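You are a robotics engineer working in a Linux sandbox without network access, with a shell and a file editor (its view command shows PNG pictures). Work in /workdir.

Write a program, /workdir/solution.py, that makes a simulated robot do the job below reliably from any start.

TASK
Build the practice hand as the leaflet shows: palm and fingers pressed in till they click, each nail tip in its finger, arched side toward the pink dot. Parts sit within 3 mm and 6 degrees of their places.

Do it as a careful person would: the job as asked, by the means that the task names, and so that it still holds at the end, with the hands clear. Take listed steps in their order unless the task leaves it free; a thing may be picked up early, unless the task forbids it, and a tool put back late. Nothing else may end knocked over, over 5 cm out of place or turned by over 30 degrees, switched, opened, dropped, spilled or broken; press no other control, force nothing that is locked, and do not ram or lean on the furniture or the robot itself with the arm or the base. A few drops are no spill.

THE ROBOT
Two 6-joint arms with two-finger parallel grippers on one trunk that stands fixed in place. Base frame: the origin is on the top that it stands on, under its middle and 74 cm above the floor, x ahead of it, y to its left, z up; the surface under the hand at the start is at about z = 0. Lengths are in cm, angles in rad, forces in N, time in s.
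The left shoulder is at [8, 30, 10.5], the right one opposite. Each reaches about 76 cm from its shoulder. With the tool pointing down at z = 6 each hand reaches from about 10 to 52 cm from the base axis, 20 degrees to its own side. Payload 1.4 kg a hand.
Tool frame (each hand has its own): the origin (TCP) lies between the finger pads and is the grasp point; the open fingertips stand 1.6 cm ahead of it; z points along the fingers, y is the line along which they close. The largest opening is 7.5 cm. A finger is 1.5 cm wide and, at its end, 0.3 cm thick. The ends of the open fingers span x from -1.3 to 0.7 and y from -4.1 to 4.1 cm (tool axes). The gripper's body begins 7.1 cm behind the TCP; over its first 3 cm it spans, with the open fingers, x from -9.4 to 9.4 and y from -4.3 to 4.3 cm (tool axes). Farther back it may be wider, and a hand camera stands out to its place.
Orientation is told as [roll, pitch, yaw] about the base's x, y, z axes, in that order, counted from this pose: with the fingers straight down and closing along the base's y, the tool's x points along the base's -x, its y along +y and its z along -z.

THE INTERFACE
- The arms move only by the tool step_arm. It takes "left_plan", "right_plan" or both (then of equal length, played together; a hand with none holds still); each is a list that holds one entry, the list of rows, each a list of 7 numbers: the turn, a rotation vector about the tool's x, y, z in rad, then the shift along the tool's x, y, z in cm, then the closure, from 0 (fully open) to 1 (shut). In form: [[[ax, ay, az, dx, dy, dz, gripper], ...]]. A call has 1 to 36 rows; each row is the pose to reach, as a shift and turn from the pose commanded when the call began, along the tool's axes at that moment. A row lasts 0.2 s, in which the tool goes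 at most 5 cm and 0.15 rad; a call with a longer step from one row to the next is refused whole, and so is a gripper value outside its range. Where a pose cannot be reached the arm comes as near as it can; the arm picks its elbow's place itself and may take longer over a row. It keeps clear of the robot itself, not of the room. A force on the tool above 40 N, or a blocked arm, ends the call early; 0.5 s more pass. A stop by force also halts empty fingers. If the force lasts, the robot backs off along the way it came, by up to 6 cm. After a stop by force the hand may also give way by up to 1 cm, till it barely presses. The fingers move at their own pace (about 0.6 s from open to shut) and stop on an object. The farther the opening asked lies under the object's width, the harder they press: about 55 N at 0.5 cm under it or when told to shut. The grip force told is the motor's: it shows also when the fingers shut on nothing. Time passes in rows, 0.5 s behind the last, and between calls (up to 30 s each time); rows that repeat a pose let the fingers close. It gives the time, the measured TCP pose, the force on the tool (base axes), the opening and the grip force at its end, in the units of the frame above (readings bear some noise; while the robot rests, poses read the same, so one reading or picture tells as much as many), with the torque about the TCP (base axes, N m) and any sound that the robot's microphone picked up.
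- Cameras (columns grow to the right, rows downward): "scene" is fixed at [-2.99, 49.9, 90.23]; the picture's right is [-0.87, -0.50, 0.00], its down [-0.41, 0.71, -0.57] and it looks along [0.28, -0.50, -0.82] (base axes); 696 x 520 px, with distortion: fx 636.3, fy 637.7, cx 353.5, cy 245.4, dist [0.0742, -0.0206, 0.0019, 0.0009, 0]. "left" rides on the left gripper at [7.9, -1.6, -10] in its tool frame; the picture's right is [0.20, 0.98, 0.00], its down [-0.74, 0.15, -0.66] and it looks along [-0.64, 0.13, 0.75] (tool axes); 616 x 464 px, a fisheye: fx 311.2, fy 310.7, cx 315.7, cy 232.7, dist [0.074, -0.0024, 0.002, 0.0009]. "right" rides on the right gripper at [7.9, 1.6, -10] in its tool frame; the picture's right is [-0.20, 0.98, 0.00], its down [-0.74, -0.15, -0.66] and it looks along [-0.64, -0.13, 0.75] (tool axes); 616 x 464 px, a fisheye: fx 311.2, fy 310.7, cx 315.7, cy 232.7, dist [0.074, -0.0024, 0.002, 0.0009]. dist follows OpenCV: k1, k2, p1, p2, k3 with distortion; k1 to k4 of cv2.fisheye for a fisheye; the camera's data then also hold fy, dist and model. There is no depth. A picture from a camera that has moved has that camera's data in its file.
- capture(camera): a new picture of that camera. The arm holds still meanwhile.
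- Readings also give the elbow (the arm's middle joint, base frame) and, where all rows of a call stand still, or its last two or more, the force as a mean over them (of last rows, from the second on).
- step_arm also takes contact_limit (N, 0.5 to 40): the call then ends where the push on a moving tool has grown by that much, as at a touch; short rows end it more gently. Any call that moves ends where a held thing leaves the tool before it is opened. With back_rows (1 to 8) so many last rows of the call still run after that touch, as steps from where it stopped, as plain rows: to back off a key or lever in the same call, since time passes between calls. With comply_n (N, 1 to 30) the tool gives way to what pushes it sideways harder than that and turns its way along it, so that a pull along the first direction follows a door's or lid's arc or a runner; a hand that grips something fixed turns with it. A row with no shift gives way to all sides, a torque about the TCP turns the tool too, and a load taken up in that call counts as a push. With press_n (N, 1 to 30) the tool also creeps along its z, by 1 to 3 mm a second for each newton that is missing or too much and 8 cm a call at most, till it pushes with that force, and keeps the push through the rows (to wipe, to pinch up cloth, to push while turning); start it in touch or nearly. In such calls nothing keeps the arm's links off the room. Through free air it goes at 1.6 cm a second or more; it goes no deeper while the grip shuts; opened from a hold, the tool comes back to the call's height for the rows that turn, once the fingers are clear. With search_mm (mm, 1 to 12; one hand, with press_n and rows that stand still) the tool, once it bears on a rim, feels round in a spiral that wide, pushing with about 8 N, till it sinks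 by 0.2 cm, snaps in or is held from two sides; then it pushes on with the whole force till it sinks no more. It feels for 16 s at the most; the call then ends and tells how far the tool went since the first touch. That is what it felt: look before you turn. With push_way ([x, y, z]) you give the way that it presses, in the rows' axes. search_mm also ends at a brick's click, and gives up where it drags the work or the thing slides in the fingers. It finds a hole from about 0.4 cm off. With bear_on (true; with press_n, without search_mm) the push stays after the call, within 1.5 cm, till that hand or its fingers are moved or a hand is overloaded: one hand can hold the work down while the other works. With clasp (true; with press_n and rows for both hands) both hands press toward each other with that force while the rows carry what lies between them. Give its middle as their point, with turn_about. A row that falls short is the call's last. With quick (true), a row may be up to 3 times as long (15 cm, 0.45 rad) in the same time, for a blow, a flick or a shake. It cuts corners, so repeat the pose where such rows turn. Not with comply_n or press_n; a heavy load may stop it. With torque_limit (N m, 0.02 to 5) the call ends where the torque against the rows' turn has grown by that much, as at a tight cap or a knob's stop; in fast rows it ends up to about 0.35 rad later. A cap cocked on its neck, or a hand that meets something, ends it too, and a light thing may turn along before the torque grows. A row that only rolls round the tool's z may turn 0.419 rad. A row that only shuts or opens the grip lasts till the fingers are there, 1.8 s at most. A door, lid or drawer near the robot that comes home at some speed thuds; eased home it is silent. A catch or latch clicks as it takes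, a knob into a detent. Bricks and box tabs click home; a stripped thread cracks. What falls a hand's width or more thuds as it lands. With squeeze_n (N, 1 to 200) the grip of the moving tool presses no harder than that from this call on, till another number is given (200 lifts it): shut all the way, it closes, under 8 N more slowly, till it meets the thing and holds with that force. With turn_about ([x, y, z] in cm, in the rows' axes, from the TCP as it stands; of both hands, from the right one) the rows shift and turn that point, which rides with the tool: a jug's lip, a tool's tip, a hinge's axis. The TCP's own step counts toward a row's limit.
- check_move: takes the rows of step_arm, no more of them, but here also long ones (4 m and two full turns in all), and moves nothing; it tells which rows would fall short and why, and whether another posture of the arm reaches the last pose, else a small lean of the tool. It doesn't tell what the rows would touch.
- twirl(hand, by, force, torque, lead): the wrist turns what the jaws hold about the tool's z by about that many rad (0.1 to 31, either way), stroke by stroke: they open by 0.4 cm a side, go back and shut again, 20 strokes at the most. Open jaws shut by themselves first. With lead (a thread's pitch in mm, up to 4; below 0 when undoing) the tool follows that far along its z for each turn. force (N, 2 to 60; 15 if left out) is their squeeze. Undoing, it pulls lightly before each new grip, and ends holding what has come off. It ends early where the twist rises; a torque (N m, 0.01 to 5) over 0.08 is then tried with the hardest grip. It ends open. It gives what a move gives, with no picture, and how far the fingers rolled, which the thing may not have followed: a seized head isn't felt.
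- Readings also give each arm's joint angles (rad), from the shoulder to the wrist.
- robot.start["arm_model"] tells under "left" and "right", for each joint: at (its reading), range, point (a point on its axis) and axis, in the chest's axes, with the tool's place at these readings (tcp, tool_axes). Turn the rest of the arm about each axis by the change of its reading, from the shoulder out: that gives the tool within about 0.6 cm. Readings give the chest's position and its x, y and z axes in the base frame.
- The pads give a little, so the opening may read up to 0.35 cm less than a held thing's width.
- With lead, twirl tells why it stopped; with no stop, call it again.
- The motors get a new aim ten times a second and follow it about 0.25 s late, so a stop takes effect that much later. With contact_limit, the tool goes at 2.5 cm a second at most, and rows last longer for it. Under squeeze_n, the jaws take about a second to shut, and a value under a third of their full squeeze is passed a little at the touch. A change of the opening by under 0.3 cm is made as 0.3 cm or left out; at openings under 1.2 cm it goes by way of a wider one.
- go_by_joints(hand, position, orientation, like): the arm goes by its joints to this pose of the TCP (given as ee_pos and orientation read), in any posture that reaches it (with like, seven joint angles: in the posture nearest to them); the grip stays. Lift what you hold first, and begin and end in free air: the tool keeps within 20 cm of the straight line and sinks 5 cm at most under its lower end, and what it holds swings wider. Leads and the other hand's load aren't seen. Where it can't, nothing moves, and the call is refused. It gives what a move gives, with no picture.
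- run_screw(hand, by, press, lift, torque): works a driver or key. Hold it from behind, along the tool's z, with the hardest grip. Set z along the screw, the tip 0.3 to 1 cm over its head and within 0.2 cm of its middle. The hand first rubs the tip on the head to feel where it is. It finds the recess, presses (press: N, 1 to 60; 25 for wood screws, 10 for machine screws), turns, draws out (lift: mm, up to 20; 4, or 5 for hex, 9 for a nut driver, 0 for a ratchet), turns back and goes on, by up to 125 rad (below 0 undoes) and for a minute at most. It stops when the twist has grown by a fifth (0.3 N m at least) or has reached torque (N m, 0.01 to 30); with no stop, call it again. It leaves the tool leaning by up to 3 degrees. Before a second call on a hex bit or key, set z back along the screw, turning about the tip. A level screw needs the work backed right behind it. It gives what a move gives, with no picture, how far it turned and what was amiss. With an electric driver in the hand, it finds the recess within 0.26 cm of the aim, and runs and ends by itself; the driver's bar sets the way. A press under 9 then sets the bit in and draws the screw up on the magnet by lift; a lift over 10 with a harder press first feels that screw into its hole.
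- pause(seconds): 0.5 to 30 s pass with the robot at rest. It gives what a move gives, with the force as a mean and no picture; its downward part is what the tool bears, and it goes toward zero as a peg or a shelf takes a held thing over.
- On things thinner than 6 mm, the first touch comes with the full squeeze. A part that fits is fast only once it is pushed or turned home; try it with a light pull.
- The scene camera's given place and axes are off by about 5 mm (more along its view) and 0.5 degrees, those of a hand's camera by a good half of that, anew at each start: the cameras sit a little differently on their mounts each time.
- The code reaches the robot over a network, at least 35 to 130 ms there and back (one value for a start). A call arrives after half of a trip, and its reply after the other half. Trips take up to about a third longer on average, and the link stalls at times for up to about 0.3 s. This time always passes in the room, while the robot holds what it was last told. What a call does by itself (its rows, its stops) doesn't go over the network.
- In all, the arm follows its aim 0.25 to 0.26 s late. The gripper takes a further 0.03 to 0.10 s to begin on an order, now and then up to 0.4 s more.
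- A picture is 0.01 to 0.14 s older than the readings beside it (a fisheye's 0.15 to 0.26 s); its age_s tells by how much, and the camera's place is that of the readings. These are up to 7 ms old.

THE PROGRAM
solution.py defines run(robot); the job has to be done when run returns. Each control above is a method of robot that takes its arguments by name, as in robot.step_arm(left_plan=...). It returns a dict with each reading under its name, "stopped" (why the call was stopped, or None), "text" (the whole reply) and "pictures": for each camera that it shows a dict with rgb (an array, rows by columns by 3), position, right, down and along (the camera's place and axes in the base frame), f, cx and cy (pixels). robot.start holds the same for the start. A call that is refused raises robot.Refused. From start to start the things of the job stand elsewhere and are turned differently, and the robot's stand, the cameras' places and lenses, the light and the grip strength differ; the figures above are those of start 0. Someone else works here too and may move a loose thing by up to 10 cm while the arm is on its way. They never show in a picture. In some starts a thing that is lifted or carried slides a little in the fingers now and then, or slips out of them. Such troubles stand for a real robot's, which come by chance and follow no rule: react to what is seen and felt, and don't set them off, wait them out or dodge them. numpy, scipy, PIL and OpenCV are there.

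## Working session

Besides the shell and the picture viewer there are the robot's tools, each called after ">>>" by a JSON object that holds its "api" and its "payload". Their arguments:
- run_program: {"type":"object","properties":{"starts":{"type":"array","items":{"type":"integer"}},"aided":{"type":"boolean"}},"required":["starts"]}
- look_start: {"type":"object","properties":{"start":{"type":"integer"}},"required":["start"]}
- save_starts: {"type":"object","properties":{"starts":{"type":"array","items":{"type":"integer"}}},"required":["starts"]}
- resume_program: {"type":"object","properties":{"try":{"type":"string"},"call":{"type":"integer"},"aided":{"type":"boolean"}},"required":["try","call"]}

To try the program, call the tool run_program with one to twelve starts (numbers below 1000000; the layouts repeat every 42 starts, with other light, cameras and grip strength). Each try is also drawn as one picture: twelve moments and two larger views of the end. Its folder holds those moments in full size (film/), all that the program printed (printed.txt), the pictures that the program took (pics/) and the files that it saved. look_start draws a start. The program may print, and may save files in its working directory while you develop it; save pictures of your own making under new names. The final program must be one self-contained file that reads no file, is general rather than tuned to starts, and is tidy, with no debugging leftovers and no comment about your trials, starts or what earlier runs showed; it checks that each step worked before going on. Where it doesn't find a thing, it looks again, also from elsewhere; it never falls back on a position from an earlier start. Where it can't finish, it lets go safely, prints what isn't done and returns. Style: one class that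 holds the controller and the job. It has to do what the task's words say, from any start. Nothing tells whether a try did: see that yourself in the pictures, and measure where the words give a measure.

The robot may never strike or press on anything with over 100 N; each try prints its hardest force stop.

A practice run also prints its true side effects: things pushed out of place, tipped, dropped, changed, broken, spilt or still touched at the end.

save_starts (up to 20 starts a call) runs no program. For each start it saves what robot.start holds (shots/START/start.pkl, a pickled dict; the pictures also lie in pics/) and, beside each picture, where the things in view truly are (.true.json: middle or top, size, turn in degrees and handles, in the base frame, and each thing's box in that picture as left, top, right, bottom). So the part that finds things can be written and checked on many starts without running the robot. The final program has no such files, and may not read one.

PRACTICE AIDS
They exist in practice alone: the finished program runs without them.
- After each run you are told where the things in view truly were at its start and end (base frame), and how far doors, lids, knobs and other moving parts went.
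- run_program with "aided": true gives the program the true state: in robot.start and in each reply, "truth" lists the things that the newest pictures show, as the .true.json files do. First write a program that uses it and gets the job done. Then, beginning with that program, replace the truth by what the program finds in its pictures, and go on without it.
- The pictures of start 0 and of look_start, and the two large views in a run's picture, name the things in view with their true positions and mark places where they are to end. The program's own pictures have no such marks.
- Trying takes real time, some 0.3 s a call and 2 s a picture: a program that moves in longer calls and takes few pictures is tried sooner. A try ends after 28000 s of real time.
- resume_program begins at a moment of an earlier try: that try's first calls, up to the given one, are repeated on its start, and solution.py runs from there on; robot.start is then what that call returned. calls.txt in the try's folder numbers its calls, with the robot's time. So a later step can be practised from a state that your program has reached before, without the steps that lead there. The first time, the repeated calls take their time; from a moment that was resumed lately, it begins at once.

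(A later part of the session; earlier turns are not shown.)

```bash
cd /workdir; ls; ls dev; wc -l dev/p??_*.py; cat solution.py
```

```text
dev
out
pics
runs
shots
solution.py
start0
__pycache__
a1.py
a2.py
build.py
c1.py
cams.pkl
col.py
ctl.py
dev.py
e1.py
e2.py
e3.py
f1.py
f2.py
g1.py
g2.py
k0.py
kin.py
kin_old.py
leaf.py
lib.py
m_fing.py
m_palm.py
m_palm2.py
m_rest.py
mock.py
models.py
p10_geometry.py
p20_shapes.py
p22_space.py
p25_parts.py
p30_vision.py
p35_search.py
p50_control.py
p55_look.py
p57_find.py
p60_plan.py
p70_hands.py
palm.pkl
s1.py
sf.py
sheet.py
short.pkl
sl.py
t1.py
t_find.py
t_plan.py
thumb.pkl
truth.py
vis.py
vs.py
vt.py
vz.py
  233 dev/p10_geometry.py
   86 dev/p20_shapes.py
  143 dev/p22_space.py
  158 dev/p25_parts.py
  195 dev/p30_vision.py
   70 dev/p35_search.py
  355 dev/p50_control.py
  102 dev/p55_look.py
  176 dev/p57_find.py
  104 dev/p60_plan.py
  166 dev/p70_hands.py
 1788 total
import sys; sys.path.insert(0,'/workdir/dev')
from dev import *
def run(robot):
    s=Dev(Counter(robot)); s.survey(); s.compare(truth(start_no()%42)); s.checkpoint('begin')
    for n in ('cuff','wrist piece','palm'):
        s.mount(s.things[n]); s.checkpoint(n)
```

```bash
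cd /workdir/dev; cat p10_geometry.py p20_shapes.py p22_space.py
```

```text
from types import SimpleNamespace

import cv2
import numpy as np
from scipy.spatial.transform import Rotation

# ---------------------------------------------------------------- geometry
# Lengths are in cm. Poses are 4 x 4 matrices; most helpers take stacks of them.


def turn(axis, angle):
    """Rotation about the x, y or z axis (0, 1 or 2)."""
    angle = np.asarray(angle, float)
    i, j = (axis + 1) % 3, (axis + 2) % 3
    R = np.zeros(angle.shape + (3, 3))
    R[..., axis, axis] = 1
    R[..., i, i] = R[..., j, j] = np.cos(angle)
    R[..., j, i] = np.sin(angle)
    R[..., i, j] = -np.sin(angle)
    return R


def rx(angle):
    return turn(0, angle)


def ry(angle):
    return turn(1, angle)


def rz(angle):
    return turn(2, angle)


def rexp(vector):
    return Rotation.from_rotvec(vector).as_matrix()


def rlog(R):
    return Rotation.from_matrix(R).as_rotvec()


def pose(R=None, p=(0, 0, 0)):
    R = np.eye(3) if R is None else np.asarray(R)
    p = np.asarray(p, float)
    T = np.zeros(np.broadcast_shapes(R.shape[:-2], p.shape[:-1]) + (4, 4))
    T[..., :3, :3], T[..., :3, 3], T[..., 3, 3] = R, p, 1
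    return T


def shift(x, y, z):
    return pose(None, (x, y, z))


def inv(T):
    R = np.swapaxes(T[..., :3, :3], -1, -2)
    return pose(R, -(R @ T[..., :3, 3:])[..., 0])


def app(T, points):
    """Points (one, or rows of them) carried by a pose or by a stack of poses."""
    points = np.asarray(points, float)
    if points.ndim == 1:
        return T[..., :3, :3] @ points + T[..., :3, 3]
    return points @ np.swapaxes(T[..., :3, :3], -1, -2) + T[..., None, :3, 3]


def twist(T):
    return np.concatenate([T[..., :3, 3], rlog(T[..., :3, :3])], -1)


def nudge(x):
    return pose(rexp(x[..., 3:]), x[..., :3])


def adjoint(T):
    """Carries a small motion (shift, turn) from the frame T into its parent frame."""
    R = T[:3, :3]
    return np.block([[R, np.cross(T[:3, 3], R.T).T], [np.zeros((3, 3)), R]])


def norm(v):
    return np.linalg.norm(v, axis=-1)


def unit(v):
    v = np.asarray(v, float)
    return v / (norm(v)[..., None] + 1e-12)


def wrap(angle):
    return (angle + np.pi) % (2 * np.pi) - np.pi


def grid(*axes):
    """Every combination of the given values, as one flat array for each axis."""
    return [a.ravel() for a in np.meshgrid(*axes, indexing="ij")]


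# ---------------------------------------------------------------- the arms
# Joints here: base yaw, shoulder, elbow, wrist pitch, wrist yaw, wrist roll.

SIDE = {"left": 1, "right": -1}
OTHER = {"left": "right", "right": "left"}
LOW = np.array([-2.5, -1.53, 0.55, -1.53, -1.53, -2.05])
HIGH = np.array([2.5, 2.05, 3.05, 1.53, 1.53, 2.05])
STIFFNESS = np.array([80.0, 80, 80, 10, 10, 10])  # N m / rad
FLANGE = np.array([[0.0, 0, 1], [0, 1, 0], [-1, 0, 0]])
DOWN = np.diag([-1.0, 1, -1])
WRIST_TO_TCP = np.array([4.4, 0, 16.63])
FULL_OPENING = 7.5


def shoulder(hand):
    return np.array([6, 30 * SIDE[hand], 10.5])


def chain(hand, q):
    """The tool's pose, and a point and the axis of each joint."""
    q = np.moveaxis(np.asarray(q, float), -1, 0)
    R1 = rz(q[0])
    base = shoulder(hand) + 0 * R1[..., 0]
    upper = base + 2 * R1[..., 0]
    elbow = upper + 26.4 * (R1 @ ry(q[1]))[..., 2]
    pitch = elbow + R1 @ ry(q[1] + q[2] - np.pi / 2) @ [24.5, 0, 6]
    R4 = R1 @ ry(q[1] + q[2] + q[3] - np.pi / 2)
    wrist = pitch + 7.4 * R4[..., 0]
    R = R4 @ rz(q[4]) @ rx(q[5]) @ FLANGE
    points = np.stack([base, upper, elbow, pitch, wrist, wrist], -2)
    axes = np.stack([R1[..., 2], R1[..., 1], R1[..., 1], R1[..., 1], R4[..., 2], R[..., 2]], -2)
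    return pose(R, wrist + R @ WRIST_TO_TCP), points, axes


def fk(hand, q):
    return chain(hand, q)[0]


def jacobian(hand, q, point):
    """Speed of a point on the tool and the tool's spin, for each joint (6 x 6)."""
    _, points, axes = chain(hand, q)
    return np.vstack([np.cross(axes, point - points).T, axes.T])


def ik(hand, T):
    """Joint angles for a tool pose; out of reach, the elbow lies beyond its range."""
    R = T[..., :3, :3]
    w = np.moveaxis(T[..., :3, 3] - R @ WRIST_TO_TCP - shoulder(hand), -1, 0)
    yaw = np.arctan2(w[1], w[0])
    M = rz(-yaw) @ R @ FLANGE.T
    slope = np.arctan2(-M[..., 2, 0], M[..., 0, 0])
    x, z = np.hypot(w[0], w[1]) - 2 - 7.4 * np.cos(slope), w[2] + 7.4 * np.sin(slope)
    fore = np.hypot(24.5, 6)
    c = (x * x + z * z - 26.4 ** 2 - fore ** 2) / (2 * 26.4 * fore)
    bend = np.arccos(np.clip(c, -1, 1))
    q2 = np.arctan2(x, z) - np.arctan2(fore * np.sin(bend), 26.4 + fore * np.cos(bend))
    q3 = bend + np.arctan2(6, 24.5)
    return np.stack([yaw, q2, q3, wrap(slope + np.pi / 2 - q2 - q3),
                     np.arcsin(np.clip(M[..., 1, 0], -1, 1)), np.arctan2(-M[..., 1, 2], M[..., 1, 1])], -1)


def margin(q):
    """How far the joints stay from their ends (rad)."""
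    return np.minimum(q - LOW, HIGH - q).min(-1)


def weight_torque(hand, q):
    """Rough torque of the arm's own weight on each joint (N m)."""
    T, p, axes = chain(hand, q)
    z = T[..., :3, 2]
    links = [((p[..., 1, :] + p[..., 2, :]) / 2, 1.3), ((p[..., 2, :] + p[..., 3, :]) / 2, 0.9),
             (p[..., 4, :], 0.45), (p[..., 4, :] + 3 * z, 0.35), (p[..., 4, :] + 9 * z, 0.6)]
    torque = 0
    for last, (centre, mass) in enumerate(links, 1):
        moment = np.cross(centre[..., None, :] - p, [0, 0, -0.0981 * mass])
        torque = torque + (moment * axes).sum(-1) * (np.arange(6) <= last)
    return torque


def nominal_mount(hand):
    """A hand camera's pose in its tool frame."""
    s = SIDE[hand]
    axes = [[0.2034 * s, 0.9791, 0], [-0.738, 0.1533 * s, -0.6572], [-0.6435, 0.1337 * s, 0.7537]]
    return pose(rexp(rlog(np.transpose(axes))), [7.9, -1.62 * s, -10])


# ---------------------------------------------------------------- cameras


def project(pic, points):
    """Pixels of points that are given in the camera's frame."""
    d, (x, y, z) = pic["dist"], np.moveaxis(np.asarray(points, float), -1, 0)
    if pic["model"] == "fisheye":
        r = np.hypot(x, y) + 1e-9
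        t = np.arctan2(r, z)
        s = t * t
        k = t * (1 + s * (d[0] + s * (d[1] + s * (d[2] + s * d[3])))) / r
        u, v = x * k, y * k
    else:
        a, b = x / np.maximum(z, 0.1), y / np.maximum(z, 0.1)
        s = np.minimum(a * a + b * b, 2)
        k = 1 + s * (d[0] + s * (d[1] + s * d[4]))
        u = a * k + 2 * d[2] * a * b + d[3] * (s + 2 * a * a)
        v = b * k + 2 * d[3] * a * b + d[2] * (s + 2 * b * b)
    return np.stack([u * pic["f"] + pic["cx"], v * pic["fy"] + pic["cy"]], -1)


def rays(pic, pixels):
    """Unit rays through pixels, in the camera's frame."""
    d, (u, v) = pic["dist"], np.moveaxis(np.asarray(pixels, float), -1, 0)
    a, b = (u - pic["cx"]) / pic["f"], (v - pic["cy"]) / pic["fy"]
    if pic["model"] == "fisheye":
        t = r = np.hypot(a, b) + 1e-12
        for _ in range(8):
            s = t * t
            t = r / (1 + s * (d[0] + s * (d[1] + s * (d[2] + s * d[3]))))
        return np.stack([a / r * np.sin(t), b / r * np.sin(t), np.cos(t)], -1)
    x, y = a, b
    for _ in range(6):
        s = x * x + y * y
        k = 1 + s * (d[0] + s * (d[1] + s * d[4]))
        x, y = ((a - 2 * d[2] * x * y - d[3] * (s + 2 * x * x)) / k,
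                (b - 2 * d[3] * x * y - d[2] * (s + 2 * y * y)) / k)
    return unit(np.stack([x, y, np.ones_like(x)], -1))


def in_picture(pic, pixels, border=4):
    height, width = pic["rgb"].shape[:2]
    inside = (pixels > border).all(-1) & (pixels < [width - 1 - border, height - 1 - border]).all(-1)
    if pic["model"] == "fisheye":
        inside &= norm(pixels - [pic["cx"], pic["cy"]]) < 1.15 * pic["f"] - border
    return inside



# ---------------------------------------------------------------- surfaces
# Tones are log colour ratios (red to green, yellow to blue), with grey at zero.

(GREY, TABLE, SKIN, WOOD, GOLD, PINK, RED, PURPLE, YELLOW, TEAL, BLUE), UNSEEN = range(11), -1
TONES = np.array([[0, 0], [-0.13, 0.01], [0.29, 0.31], [0.22, 0.45], [0.27, 0.85], [0.9, 0.1],
                  [1.1, 0.75], [0.36, -0.44], [0.13, 1.1], [-0.6, -0.28], [-0.31, -0.7]])


def surface(corners, faces, tone, crease=0.7):
    """Triangles with their normals and edges; an edge is sharp where it bends by over `crease`."""
    corners, faces = np.asarray(corners, float), np.asarray(faces)
    a, b, c = np.moveaxis(corners[faces], 1, 0)
    normals = unit(np.cross(b - a, c - a))
    edges = np.sort(np.stack([faces, np.roll(faces, -1, 1)], -1).reshape(-1, 2), 1)
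    keys = edges @ [len(corners), 1]
    first = np.unique(keys, return_index=True)[1]
    last = len(keys) - 1 - np.unique(keys[::-1], return_index=True)[1]
    sharp = (first == last) | ((normals[first // 3] * normals[last // 3]).sum(1) < np.cos(crease))
    return SimpleNamespace(corners=corners, faces=faces, normals=normals, edges=edges[first],
                           sides=np.c_[first, last] // 3, sharp=sharp, tones=np.full(len(first), tone))


def loft(rings, tone, crease=0.7):
    """A closed skin over a row of rings."""
    rings = np.asarray(rings, float)
    m, n = rings.shape[:2]
    k, l = np.arange(n), (np.arange(n) + 1) % n
    i, j = ((np.arange(m - 1)[:, None] * n + x).ravel() for x in (k, l))
    cap, top = np.full(n, m * n), (m - 1) * n
    faces = np.vstack([np.c_[i, j, j + n], np.c_[i, j + n, i + n], np.c_[cap, l, k], np.c_[cap + 1, k + top, l + top]])
    corners = np.vstack([rings.reshape(-1, 3), rings[0].mean(0), rings[-1].mean(0)])
    return surface(corners, faces if np.linalg.det(corners[faces]).sum() > 0 else faces[:, ::-1], tone, crease)


def patch(ring, tone, up=True):
    """A mark or the mouth of a hole, seen from one side only."""
    k = np.arange(len(ring))
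    faces = np.c_[np.full(len(k), len(k)), k, np.roll(k, -1)]
    return surface(np.vstack([ring, np.mean(ring, 0)]), faces if up else faces[:, ::-1], tone)


def oval(a, b, z, x=0.0, y=0.0, count=32, power=2.0):
    t = np.arange(count) * 2 * np.pi / count
    r = (abs(np.cos(t)) ** power + abs(np.sin(t)) ** power) ** (-1 / power)
    return np.c_[x + a * r * np.cos(t), y + b * r * np.sin(t), np.full(count, float(z))]


def rect(a, b, z, x=0.0, y=0.0):
    return np.array([[x + a, y + b, z], [x - a, y + b, z], [x - a, y - b, z], [x + a, y - b, z]], float)


def rounded(a, b, radius, z):
    ring = oval(radius, radius, z, count=12)
    corners = rect(a - radius, b - radius, 0)
    return np.vstack([corner + ring[np.arange(3 * k, 3 * k + 4) % 12] for k, corner in enumerate(corners)])


def join(*meshes):
    corners = np.cumsum([0] + [len(m.corners) for m in meshes])
    faces = np.cumsum([0] + [len(m.faces) for m in meshes])
    starts = {"faces": corners, "edges": corners, "sides": faces}
    return SimpleNamespace(**{
        key: np.concatenate([vars(m)[key] + starts[key][k] if key in starts else vars(m)[key]
                             for k, m in enumerate(meshes)]) for key in vars(meshes[0])})


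def moved(mesh, T):
    return SimpleNamespace(**dict(vars(mesh), corners=app(T, mesh.corners), normals=mesh.normals @ T[:3, :3].T))


def jaw_mesh(side):
    levels = ((1.463, -0.586, -0.015, 0.269), (-1.194, -2.93, 0.103, 0.75), (-5.0, -6.284, 0.273, 2.344),
              (-7.0, -8.3, 0.35, 2.8))
    mesh = loft([[[0.69, side * inner, z], [0.69, side * outer, z], [x, side * (inner + 0.3), z], [x, side * inner, z]]
                 for z, x, inner, outer in levels], GREY, np.pi)
    mesh.tones[mesh.corners[mesh.edges, 2].min(1) < -5.01] = UNSEEN
    return mesh


JAWS = {side: jaw_mesh(side) for side in (-1, 1)}
GRIPPER_BODY = loft([rect(5, 5.5, -6.1, -4), rect(5, 5.5, -12, -4)], UNSEEN)


def gripper_mesh(opening):
    return join(*[moved(JAWS[side], shift(0, side * opening / 2, 0)) for side in JAWS], GRIPPER_BODY)

# ---------------------------------------------------------------- free space
# The robot and what it holds are balls (rows of x, y, z, radius); the room is prisms.


def prism(half, centre=(0, 0, 0), radius=0.0, R=None):
    """A box whose upright edges are rounded."""
    return SimpleNamespace(T=pose(R, centre), half=np.array(half, float), radius=radius)


def placed(prisms, T):
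    return [SimpleNamespace(T=T @ s.T, half=s.half, radius=s.radius) for s in prisms]


def distance(solid, points):
    p = abs((points - solid.T[:3, 3]) @ solid.T[:3, :3]) - solid.half
    x, y, z = p[..., 0] + solid.radius, p[..., 1] + solid.radius, p[..., 2]
    flat = np.hypot(np.maximum(x, 0), np.maximum(y, 0)) + np.minimum(np.maximum(x, y), 0) - solid.radius
    return np.hypot(np.maximum(flat, 0), np.maximum(z, 0)) + np.minimum(np.maximum(flat, z), 0)


def filled(prisms):
    """Balls that roughly fill the given prisms."""
    balls = []
    for s in prisms:
        r = s.half.min()
        axes = [np.linspace(r - h, h - r, 1 + int(np.ceil(1.5 * (h - r) / max(r, 0.4)))) for h in s.half]
        points = app(s.T, np.stack(grid(*axes), -1))
        balls.append(np.c_[points, np.maximum(-distance(s, points), 0.1)])
    return np.vstack(balls)


def carried(T, balls):
    points = app(T, balls[:, :3])
    return np.concatenate([points, np.broadcast_to(balls[:, 3:], points.shape[:-1] + (1,))], -1)


def jaw_balls(opening):
    balls = []
    for z, low, inner, outer, count in ((1.3, -0.7, 0, 0.3, 3), (0.5, -1.45, 0, 0.45, 3),
                                        (-0.4, -2.2, 0.05, 0.6, 4), (-1.4, -3.1, 0.1, 0.85, 4),
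                                        (-2.8, -4.3, 0.2, 1.4, 4), (-4.4, -5.8, 0.25, 2.1, 4),
                                        (-6.4, -8.8, 0.3, 2.8, 4)):
        r = (outer - inner) / 2
        balls += [[x, side * (opening / 2 + inner + r), z, r]
                  for x in np.linspace(low + r, 0.7 - r, count) for side in (-1, 1)]
    return np.array(balls)


def gripper_balls(hand, opening):
    body = [[x, y, -8.7, 2.4] for x in (-7, -4.3, -1.4) for y in (-3, 0, 3)]
    motor = [[-4.4, 0, -12.5, 3.6], [-4.4, 0, -16.6, 3.8]]
    camera = [[x, -0.2 * x * SIDE[hand], z, r] for x, z, r in ((1, -14, 1.5), (4.5, -12.7, 1.5), (8.2, -10.9, 2))]
    return np.vstack([jaw_balls(opening), body, motor, camera])


def link_balls(hand, q):
    _, p, axes = chain(hand, q)
    upper, elbow, pitch, wrist = (p[..., k, :] for k in (1, 2, 3, 4))
    along = unit(pitch - elbow)
    crook = elbow + 1.4 * along + 5.8 * np.cross(along, axes[..., 2, :])
    centres = ([upper + (elbow - upper) * t for t in (0, 0.2, 0.4, 0.6, 0.8, 1)]
               + [crook + (pitch - crook) * t for t in (0.05, 0.25, 0.45, 0.65, 0.83, 1)]
               + [wrist + 5.5 * axes[..., 4, :], (pitch + wrist) / 2 + 4 * axes[..., 4, :]])
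    radii = [5.5, 4.5, 4, 4, 4.5, 5.2, 4.5, 4, 3.6, 3.6, 3.8, 4.2, 4, 3.2]
    centres = np.stack(centres, -2)
    return np.concatenate([centres, np.broadcast_to(np.c_[radii], centres.shape[:-1] + (1,))], -1)


def gap_to_prisms(balls, prisms, far=6.0):
    """The least gap for each set of balls, told exactly where it is under `far`."""
    flat = balls.reshape(-1, 4)
    gaps = np.full(len(flat), far)
    low = flat[:, 2] - flat[:, 3]
    for s in prisms:
        extent = abs(s.T[:3, :3]) @ s.half + far
        k = np.flatnonzero(low < s.T[2, 3] + extent[2])
        k = k[(abs(flat[k, :2] - s.T[:2, 3]) - flat[k, 3:] < extent[:2]).all(1)]
        gaps[k] = np.minimum(gaps[k], distance(s, flat[k, :3]) - flat[k, 3])
    return gaps.reshape(balls.shape[:-1]).min(-1)


def gap_to_balls(balls, others, far=6.0):
    flat = balls.reshape(-1, 4)
    gaps = np.full(len(flat), far)
    for ball in others:
        k = np.flatnonzero(abs(flat[:, 1] - ball[1]) - flat[:, 3] < ball[3] + far)
        gaps[k] = np.minimum(gaps[k], norm(flat[k, :3] - ball[:3]) - flat[k, 3] - ball[3])
    return gaps.reshape(balls.shape[:-1]).min(-1)


def gap_to_table(balls):
    return (balls[..., 2] - balls[..., 3]).min(-1)


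FIXTURES = [prism((5.5, 5.5, 4.5), (0, 0, 4.5), 5.5),
            prism((2.5, 2.5, 50), (-15, 0, 53), 2.5, ry(-0.31)),
            prism((4, 10.5, 0.3), (6, 30, 0.3)), prism((4, 10.5, 0.3), (6, -30, 0.3)),
            prism((100, 10, 100), (40, -63, 50)), prism((10, 100, 100), (88, 0, 50))]


LOW_THINGS, LEAFLET_ZONE = prism((30, 60, 5), (46, 0, 5)), prism((20, 60, 15), (66, 0, 6), 0, ry(0.47))
NOBODY = np.zeros((0, 4))
JAW_BALLS = len(jaw_balls(0))


def between(a, b, step=0.05):
    """Joint angles along the straight way from a to b, without a."""
    count = max(int(np.ceil(abs(b - a).max() / step)), 1)
    return a + (b - a) * np.arange(1, count + 1)[:, None] / count


def find_route(start, goal, room, rests, rng, wanted=2.3):
    """Corners of a way through joint space; room(q) tells the gap that postures leave."""
    ends = np.array([start, goal])
    at_ends = np.minimum(room(ends), wanted) - 0.25

    def free(a, b):
        q = between(a, b, 0.04)
        need = np.minimum(at_ends + 6 * abs(q[:, None] - ends).max(-1), wanted).min(-1)
        return (room(q[::4]) >= need[::4]).all() and (room(q) >= need).all()

    if free(start, goal):
        return [goal]
    weights = np.array([1, 1, 1, 0.5, 0.5, 0.3])
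    trees = [[(start, [])], [(goal, [])]]
    for spread in (0.0, 0.2, 0.35, 0.5, 0.7, 1.0):
        seeds = np.vstack([rests, ends, ends.mean(0)])
        vias = np.array(rests) if spread == 0 else (
            seeds[rng.integers(len(seeds), size=150)] + rng.normal(0, spread, (150, 6)) * [0.6, 0.6, 0.6, 1, 1, 1])
        vias = np.clip(vias, LOW + 0.05, HIGH - 0.05)
        vias = vias[room(vias) >= wanted]
        for via in vias[np.argsort(norm((vias[:, None] - ends) * weights).sum(1))][:16]:
            ways = []
            for tree in trees:
                near = sorted(tree[1:], key=lambda knot: norm((knot[0] - via) * weights))[:2]
                way = next((path + [via] for q, path in tree[:1] + near if free(q, via)), None)
                if way:
                    tree.append((via, way))
                    ways.append(way)
            if len(ways) == 2:
                return ways[0] + ways[1][-2::-1] + [goal]
    return None
```

```bash
cd /workdir/dev; cat p25_parts.py
```

```text
# ---------------------------------------------------------------- the parts
# A part's frame is the one it has in the built hand: z up from where it bears on the part below, -y
# toward the pink dot, the thumb at -x.

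X, Y, Z = np.eye(3)
JAW_CORNERS = np.array([[0.69, 0, 1.46], [-0.59, 0, 1.46], [-2.93, 0, -1.19]])
DISC_TOP, POST_TOP, PEG, NAIL_BED, SLOT_Y, SLOT_DEPTH = 1.38, 7.5, 1.2, 1.4, -0.315, 0.9
NAIL_TONES = {"yellow": YELLOW, "teal": TEAL, "red": RED, "blue": BLUE, "purple": PURPLE}


def grips(point, down, closings, tilts, width, play, pad=0.85, reach=None, cost=0.0):
    """Ways to hold a part.

    The jaws come along `down`, tilted about their closing line, and take the point `pad` ahead of the
    TCP. With `reach`, they go just that far beyond the point. They are opened by `play` more than `width`.
    """
    found, middle = [], np.array([0.05, 0, pad])
    for closing in closings:
        for tilt in np.radians(tilts):
            R = np.c_[np.cross(closing, down), closing, down] @ ry(tilt)
            ahead = ((JAW_CORNERS - middle) @ R.T @ down).max()
            if reach is None or ahead < 1.35:
                at = point - R @ middle + (0 if reach is None else reach - ahead) * down
                found.append(SimpleNamespace(T=pose(R, at), width=width, opening=min(width + play, FULL_OPENING),
                                             point=np.array(point, float), cost=cost))
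    return found


def kind(mesh, prisms, tone=GREY, holds=(), rests=(np.eye(4),), turns=(np.eye(4),)):
    """A shape with the ways to hold it, the ways it can lie on the table and the turns that leave it alike."""
    return SimpleNamespace(mesh=mesh, prisms=prisms, balls=filled(prisms), tone=tone, holds=holds, rests=rests,
                           turns=turns)


def stand_kind():
    disc = loft([oval(r, r, z, count=64) for r, z in ((6.2, 0), (6.2, 1.2), (6.05, 1.35))], GREY, np.pi)
    post = loft([rect(0.8, 0.5, 1.2), rect(0.8, 0.5, POST_TOP - 0.2), rect(0.6, 0.3, POST_TOP)], GREY, np.pi)
    return kind(join(disc, post, patch(oval(0.82, 0.82, 1.37, 0, -4.42), PINK)),
                [prism((6.2, 6.2, 0.68), (0, 0, 0.68), 6.2), prism((0.8, 0.5, 3.1), (0, 0, 4.4))])


def leaflet_kind():
    lean = rx(-0.47)
    return kind(moved(loft([rect(21, 0.1, 0), rect(21, 0.1, 29.7)], GREY), pose(lean)),
                [prism((21, 2, 14), lean @ [0, 1.8, 16], 0, lean), prism((21, 2, 2), (0, 2, 2)),
                 prism((21, 4, 12), (0, 16, 12))])


def rack_kind(a, b, top, hole, places):
    holes = [patch(rect(*hole, top + 0.01, x), WOOD) for x in places]
    return kind(join(loft([rounded(a, b, 0.4, 0), rounded(a, b, 0.4, top)], WOOD), *holes),
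                [prism((a, b, top / 2), (0, 0, top / 2), 0.4)], WOOD)


def ring_kind(a, b, height, tone):
    mesh = join(loft([oval(a, b, 0, count=40), oval(a, b, height, count=40)], tone),
                patch(rect(0.84, 0.54, height + 0.01), tone), patch(rect(0.84, 0.54, -0.01), tone, False))
    over = pose(rx(np.pi), (0, 0, height))
    holds = grips(0.3 * height * Z, -Z, (Y, -Y), range(-45, 46, 15), 2 * b, 2.0, reach=0.08)
    holds += [SimpleNamespace(**dict(vars(hold), T=over @ hold.T, point=app(over, hold.point))) for hold in holds]
    rests = [np.eye(4)]
    if height > 2:
        rests.append(pose(rx(np.pi / 2), (0, 0, b)))
        for side in (Y, -Y):
            holds += grips(height / 2 * Z + 1.2 * side, -side, (Z, -Z), (-30, 0, 30), height, 2.0, cost=1.0)
    return kind(mesh, [prism((a, b, height / 2), (0, 0, height / 2), b)], tone, holds, rests,
                [turned @ pose(rz(yaw)) for turned in (np.eye(4), over) for yaw in (0, np.pi)])


def palm_kind():
    body = ((0, 2.8, 2, 2), (0.8, 2.99, 1.935, 2.13), (1.8, 3.53, 1.845, 2.4), (3, 3.98, 1.78, 2.62),
            (4.2, 4.29, 1.675, 2.95), (5.5, 4.43, 1.58, 3.2), (6.8, 4.52, 1.465, 3.63), (8, 4.385, 1.105, 4))
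    stub = ((0.55, -2.33, 0.6, 0.75), (1.3, -3.26, 1.41, 1.36), (2, -4.315, 1.36, 1.5), (2.7, -5.225, 1.385, 1.4),
            (3.4, -5.66, 1.3, 1.29), (4.2, -6, 1.125, 1.115))
    mesh = join(loft([oval(a, b, z, power=power) for z, a, b, power in body], SKIN),
                loft([oval(a, b, z, x, count=20) for z, x, a, b in stub], SKIN, 1.0),
                *[patch(rect(0.477, 0.374, z + 0.01, x), SKIN) for x, z in ((-6, 4.2), (-3.3, 8), (-1.1, 8), (1.1, 8), (3.3, 8))],
                patch(rect(0.826, 0.526, -0.01), SKIN, False))
    prisms = [prism((3.2, 1.9, 1), (0, 0, 1), 1.8), prism((4.2, 1.75, 1.5), (0, 0, 3.5), 1.4),
              prism((4.5, 1.5, 1.5), (0, 0, 6.5), 0.9), prism((1, 1.4, 1.6), (-4.5, 0, 2.2), 0.9, ry(-0.9)),
              prism((1.2, 1.2, 0.6), (-5.9, 0, 3.6), 1.2)]
    holds = grips((0, 0, 6.2), -Z, (Y, -Y), range(-60, 61, 15), 3.0, 2.4, pad=0.3)
    holds += grips((0, 0, 0), Z, (X, -X), range(-90, 91, 15), 5.85, 1.65, pad=0.5, reach=0.75)
    return kind(mesh, prisms, SKIN, holds, [pose(rx(side * 1.655), (0, 0, 2.02)) for side in (1, -1)] + [np.eye(4)])


def digit_kind(length, lean=0.0):
    """A finger; the thumb's tip stands `lean` to the side of its peg."""
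    ledge = length - NAIL_BED

    def bow(z):
        return lean * np.sin(np.pi / 2 * min(z / (0.8 * ledge), 1))

    levels = ((0, 0.8), (0.017, 0.925), (0.22, 0.868), (0.44, 0.888), (0.555, 0.928), (0.68, 0.876), (0.85, 0.895), (1, 0.875))
    rings = [oval(r, r, share * ledge, bow(share * ledge), count=24) for share, r in levels]
    for z, r in ((0.01, 0.875), (0.42, 0.885), (0.77, 0.838), (1.09, 0.672), (1.3, 0.415), (1.4, 0.15)):
        rings.append(np.maximum(oval(r, r, ledge + z, lean, count=24), [-9, -0.115, 0]))
    peg = loft([rect(0.33, 0.24, -PEG), rect(0.45, 0.358, 0.13 - PEG), rect(0.45, 0.358, 0)], GREY, np.pi)
    mesh = join(loft(rings, SKIN, 0.95), peg, patch(rect(0.635, 0.19, ledge + 0.02, lean, SLOT_Y), SKIN))
    prisms = [prism((0.45, 0.36, 0.6), (0, 0, -0.6)), prism((0.9, 0.9, 1), (bow(1), 0, 1), 0.9),
              prism((0.9, 0.9, ledge / 2 - 1), (lean, 0, ledge / 2 + 1), 0.9),
              prism((0.7, 0.45, 0.6), (lean, 0.35, ledge + 0.6), 0.4)]
    around = rz(np.radians(range(0, 360, 15)))[:, :, 1]
    holds = []
    for pad, cost in ((0.5, 0.0), (1.0, 0.3)):
        holds += grips((lean, 0, ledge - 0.9), -Z, around, range(-90, 91, 15), 1.8, 1.5, pad, cost=cost)
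    holds += grips((bow(1), 0, 1), Z, around, (-90, -75, -60, -45, 45, 60, 75, 90), 1.8, 1.5, 1.0, cost=0.6)
    rolls = (0.18, np.pi - 0.18, np.pi / 2) if lean else np.arange(8) * np.pi / 4
    rests = [pose(rx(np.pi / 2 - (0.062 if lean else 0)) @ rz(roll), (0, 0, 0.92)) for roll in rolls]
    digit = kind(mesh, prisms, SKIN, holds, rests)
    digit.slot = shift(lean, SLOT_Y, ledge - SLOT_DEPTH)
    return digit


def nail_kind(tone):
    u = np.linspace(-1, 1, 7)
    rings = [np.vstack([np.c_[half * u, arch * u * u - 0.16, z + 0 * u], np.c_[half * u, arch * u * u - 0.14, z + 0 * u][::-1]])
             for z, half, arch in ((0, 0.595, 0.3), (1.6, 0.585, 0.3), (2.3, 0.54, 0.3), (2.9, 0.465, 0.28), (3.52, 0.36, 0.23))]
    holds = grips((0, 0, 3.0), -Z, (Y, -Y), range(-50, 51, 10), 0.32, 1.3, reach=0.55)
    for side in (Y, -Y):
        holds += grips((0, 0, 0.8), side, (X, -X), (0,), 1.2, 1.5, reach=0.08, cost=1.0)
    return kind(loft(rings, tone, 1.0), [prism((0.6, 0.16, 1.75), (0, 0, 1.75))], tone, holds,
                [pose(rx(side * np.pi / 2), (0, 0, 0.16)) for side in (1, -1)])


MEDIUM = digit_kind(7.1)
KINDS = {"stand": stand_kind(), "leaflet": leaflet_kind(),
         "finger rack": rack_kind(10.8, 2.4, 1.8, (0.52, 0.42), np.arange(-2, 3) * 4.2),
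         "tip rack": rack_kind(8.8, 2.0, 1.33, (0.66, 0.22), np.arange(-2, 3) * 3.4),
         "cuff": ring_kind(3.18, 2.38, 1.0, GOLD), "wrist piece": ring_kind(2.82, 2.01, 3.0, SKIN), "palm": palm_kind(),
         "index finger": MEDIUM, "middle finger": digit_kind(8.2), "ring finger": MEDIUM,
         "thumb": digit_kind(5.6, -1.1), "short finger": digit_kind(5.6),
         **{colour + " nail": nail_kind(tone) for colour, tone in NAIL_TONES.items()}}


def seat(base, T, depth, clicks=False):
    """Where a part goes on its base, and how far it slides from the first touch till it is there."""
    return SimpleNamespace(base=base, T=T, depth=depth, clicks=clicks)


def post_seat(z, clicks=False):
    return seat("stand", shift(0, 0, DISC_TOP + z), POST_TOP - DISC_TOP - z, clicks)


# The leaflet's steps; within a step the order is free.
STEPS = [{"cuff": post_seat(0)}, {"wrist piece": post_seat(1)}, {"palm": post_seat(4, True)},
         {name + " finger": seat("palm", shift(x, 0, 8), PEG, True)
          for name, x in (("index", -3.3), ("middle", -1.1), ("ring", 1.1))},
         {"thumb": seat("palm", shift(-6, 0, 4.2), PEG, True), "short finger": seat("palm", shift(3.3, 0, 8), PEG, True)},
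         {colour + " nail": seat(digit, KINDS[digit].slot, SLOT_DEPTH)
          for colour, digit in (("red", "thumb"), ("purple", "index finger"), ("yellow", "middle finger"),
                                ("teal", "ring finger"), ("blue", "short finger"))}]
SEATS = {name: place for step in STEPS for name, place in step.items()}
RACKED = {**{name + " finger": ("finger rack", shift(x, 0, 1.8)) for name, x in (("index", -4.2), ("ring", 4.2), ("middle", 8.4))},
          **{colour + " nail": ("tip rack", shift(3.4 * (k - 2), 0, 0.42)) for k, colour in enumerate(NAIL_TONES)}}
IN_SEAT = [0.04, 0.04, 0.02, 0.02, 0.02, 0.03]
```

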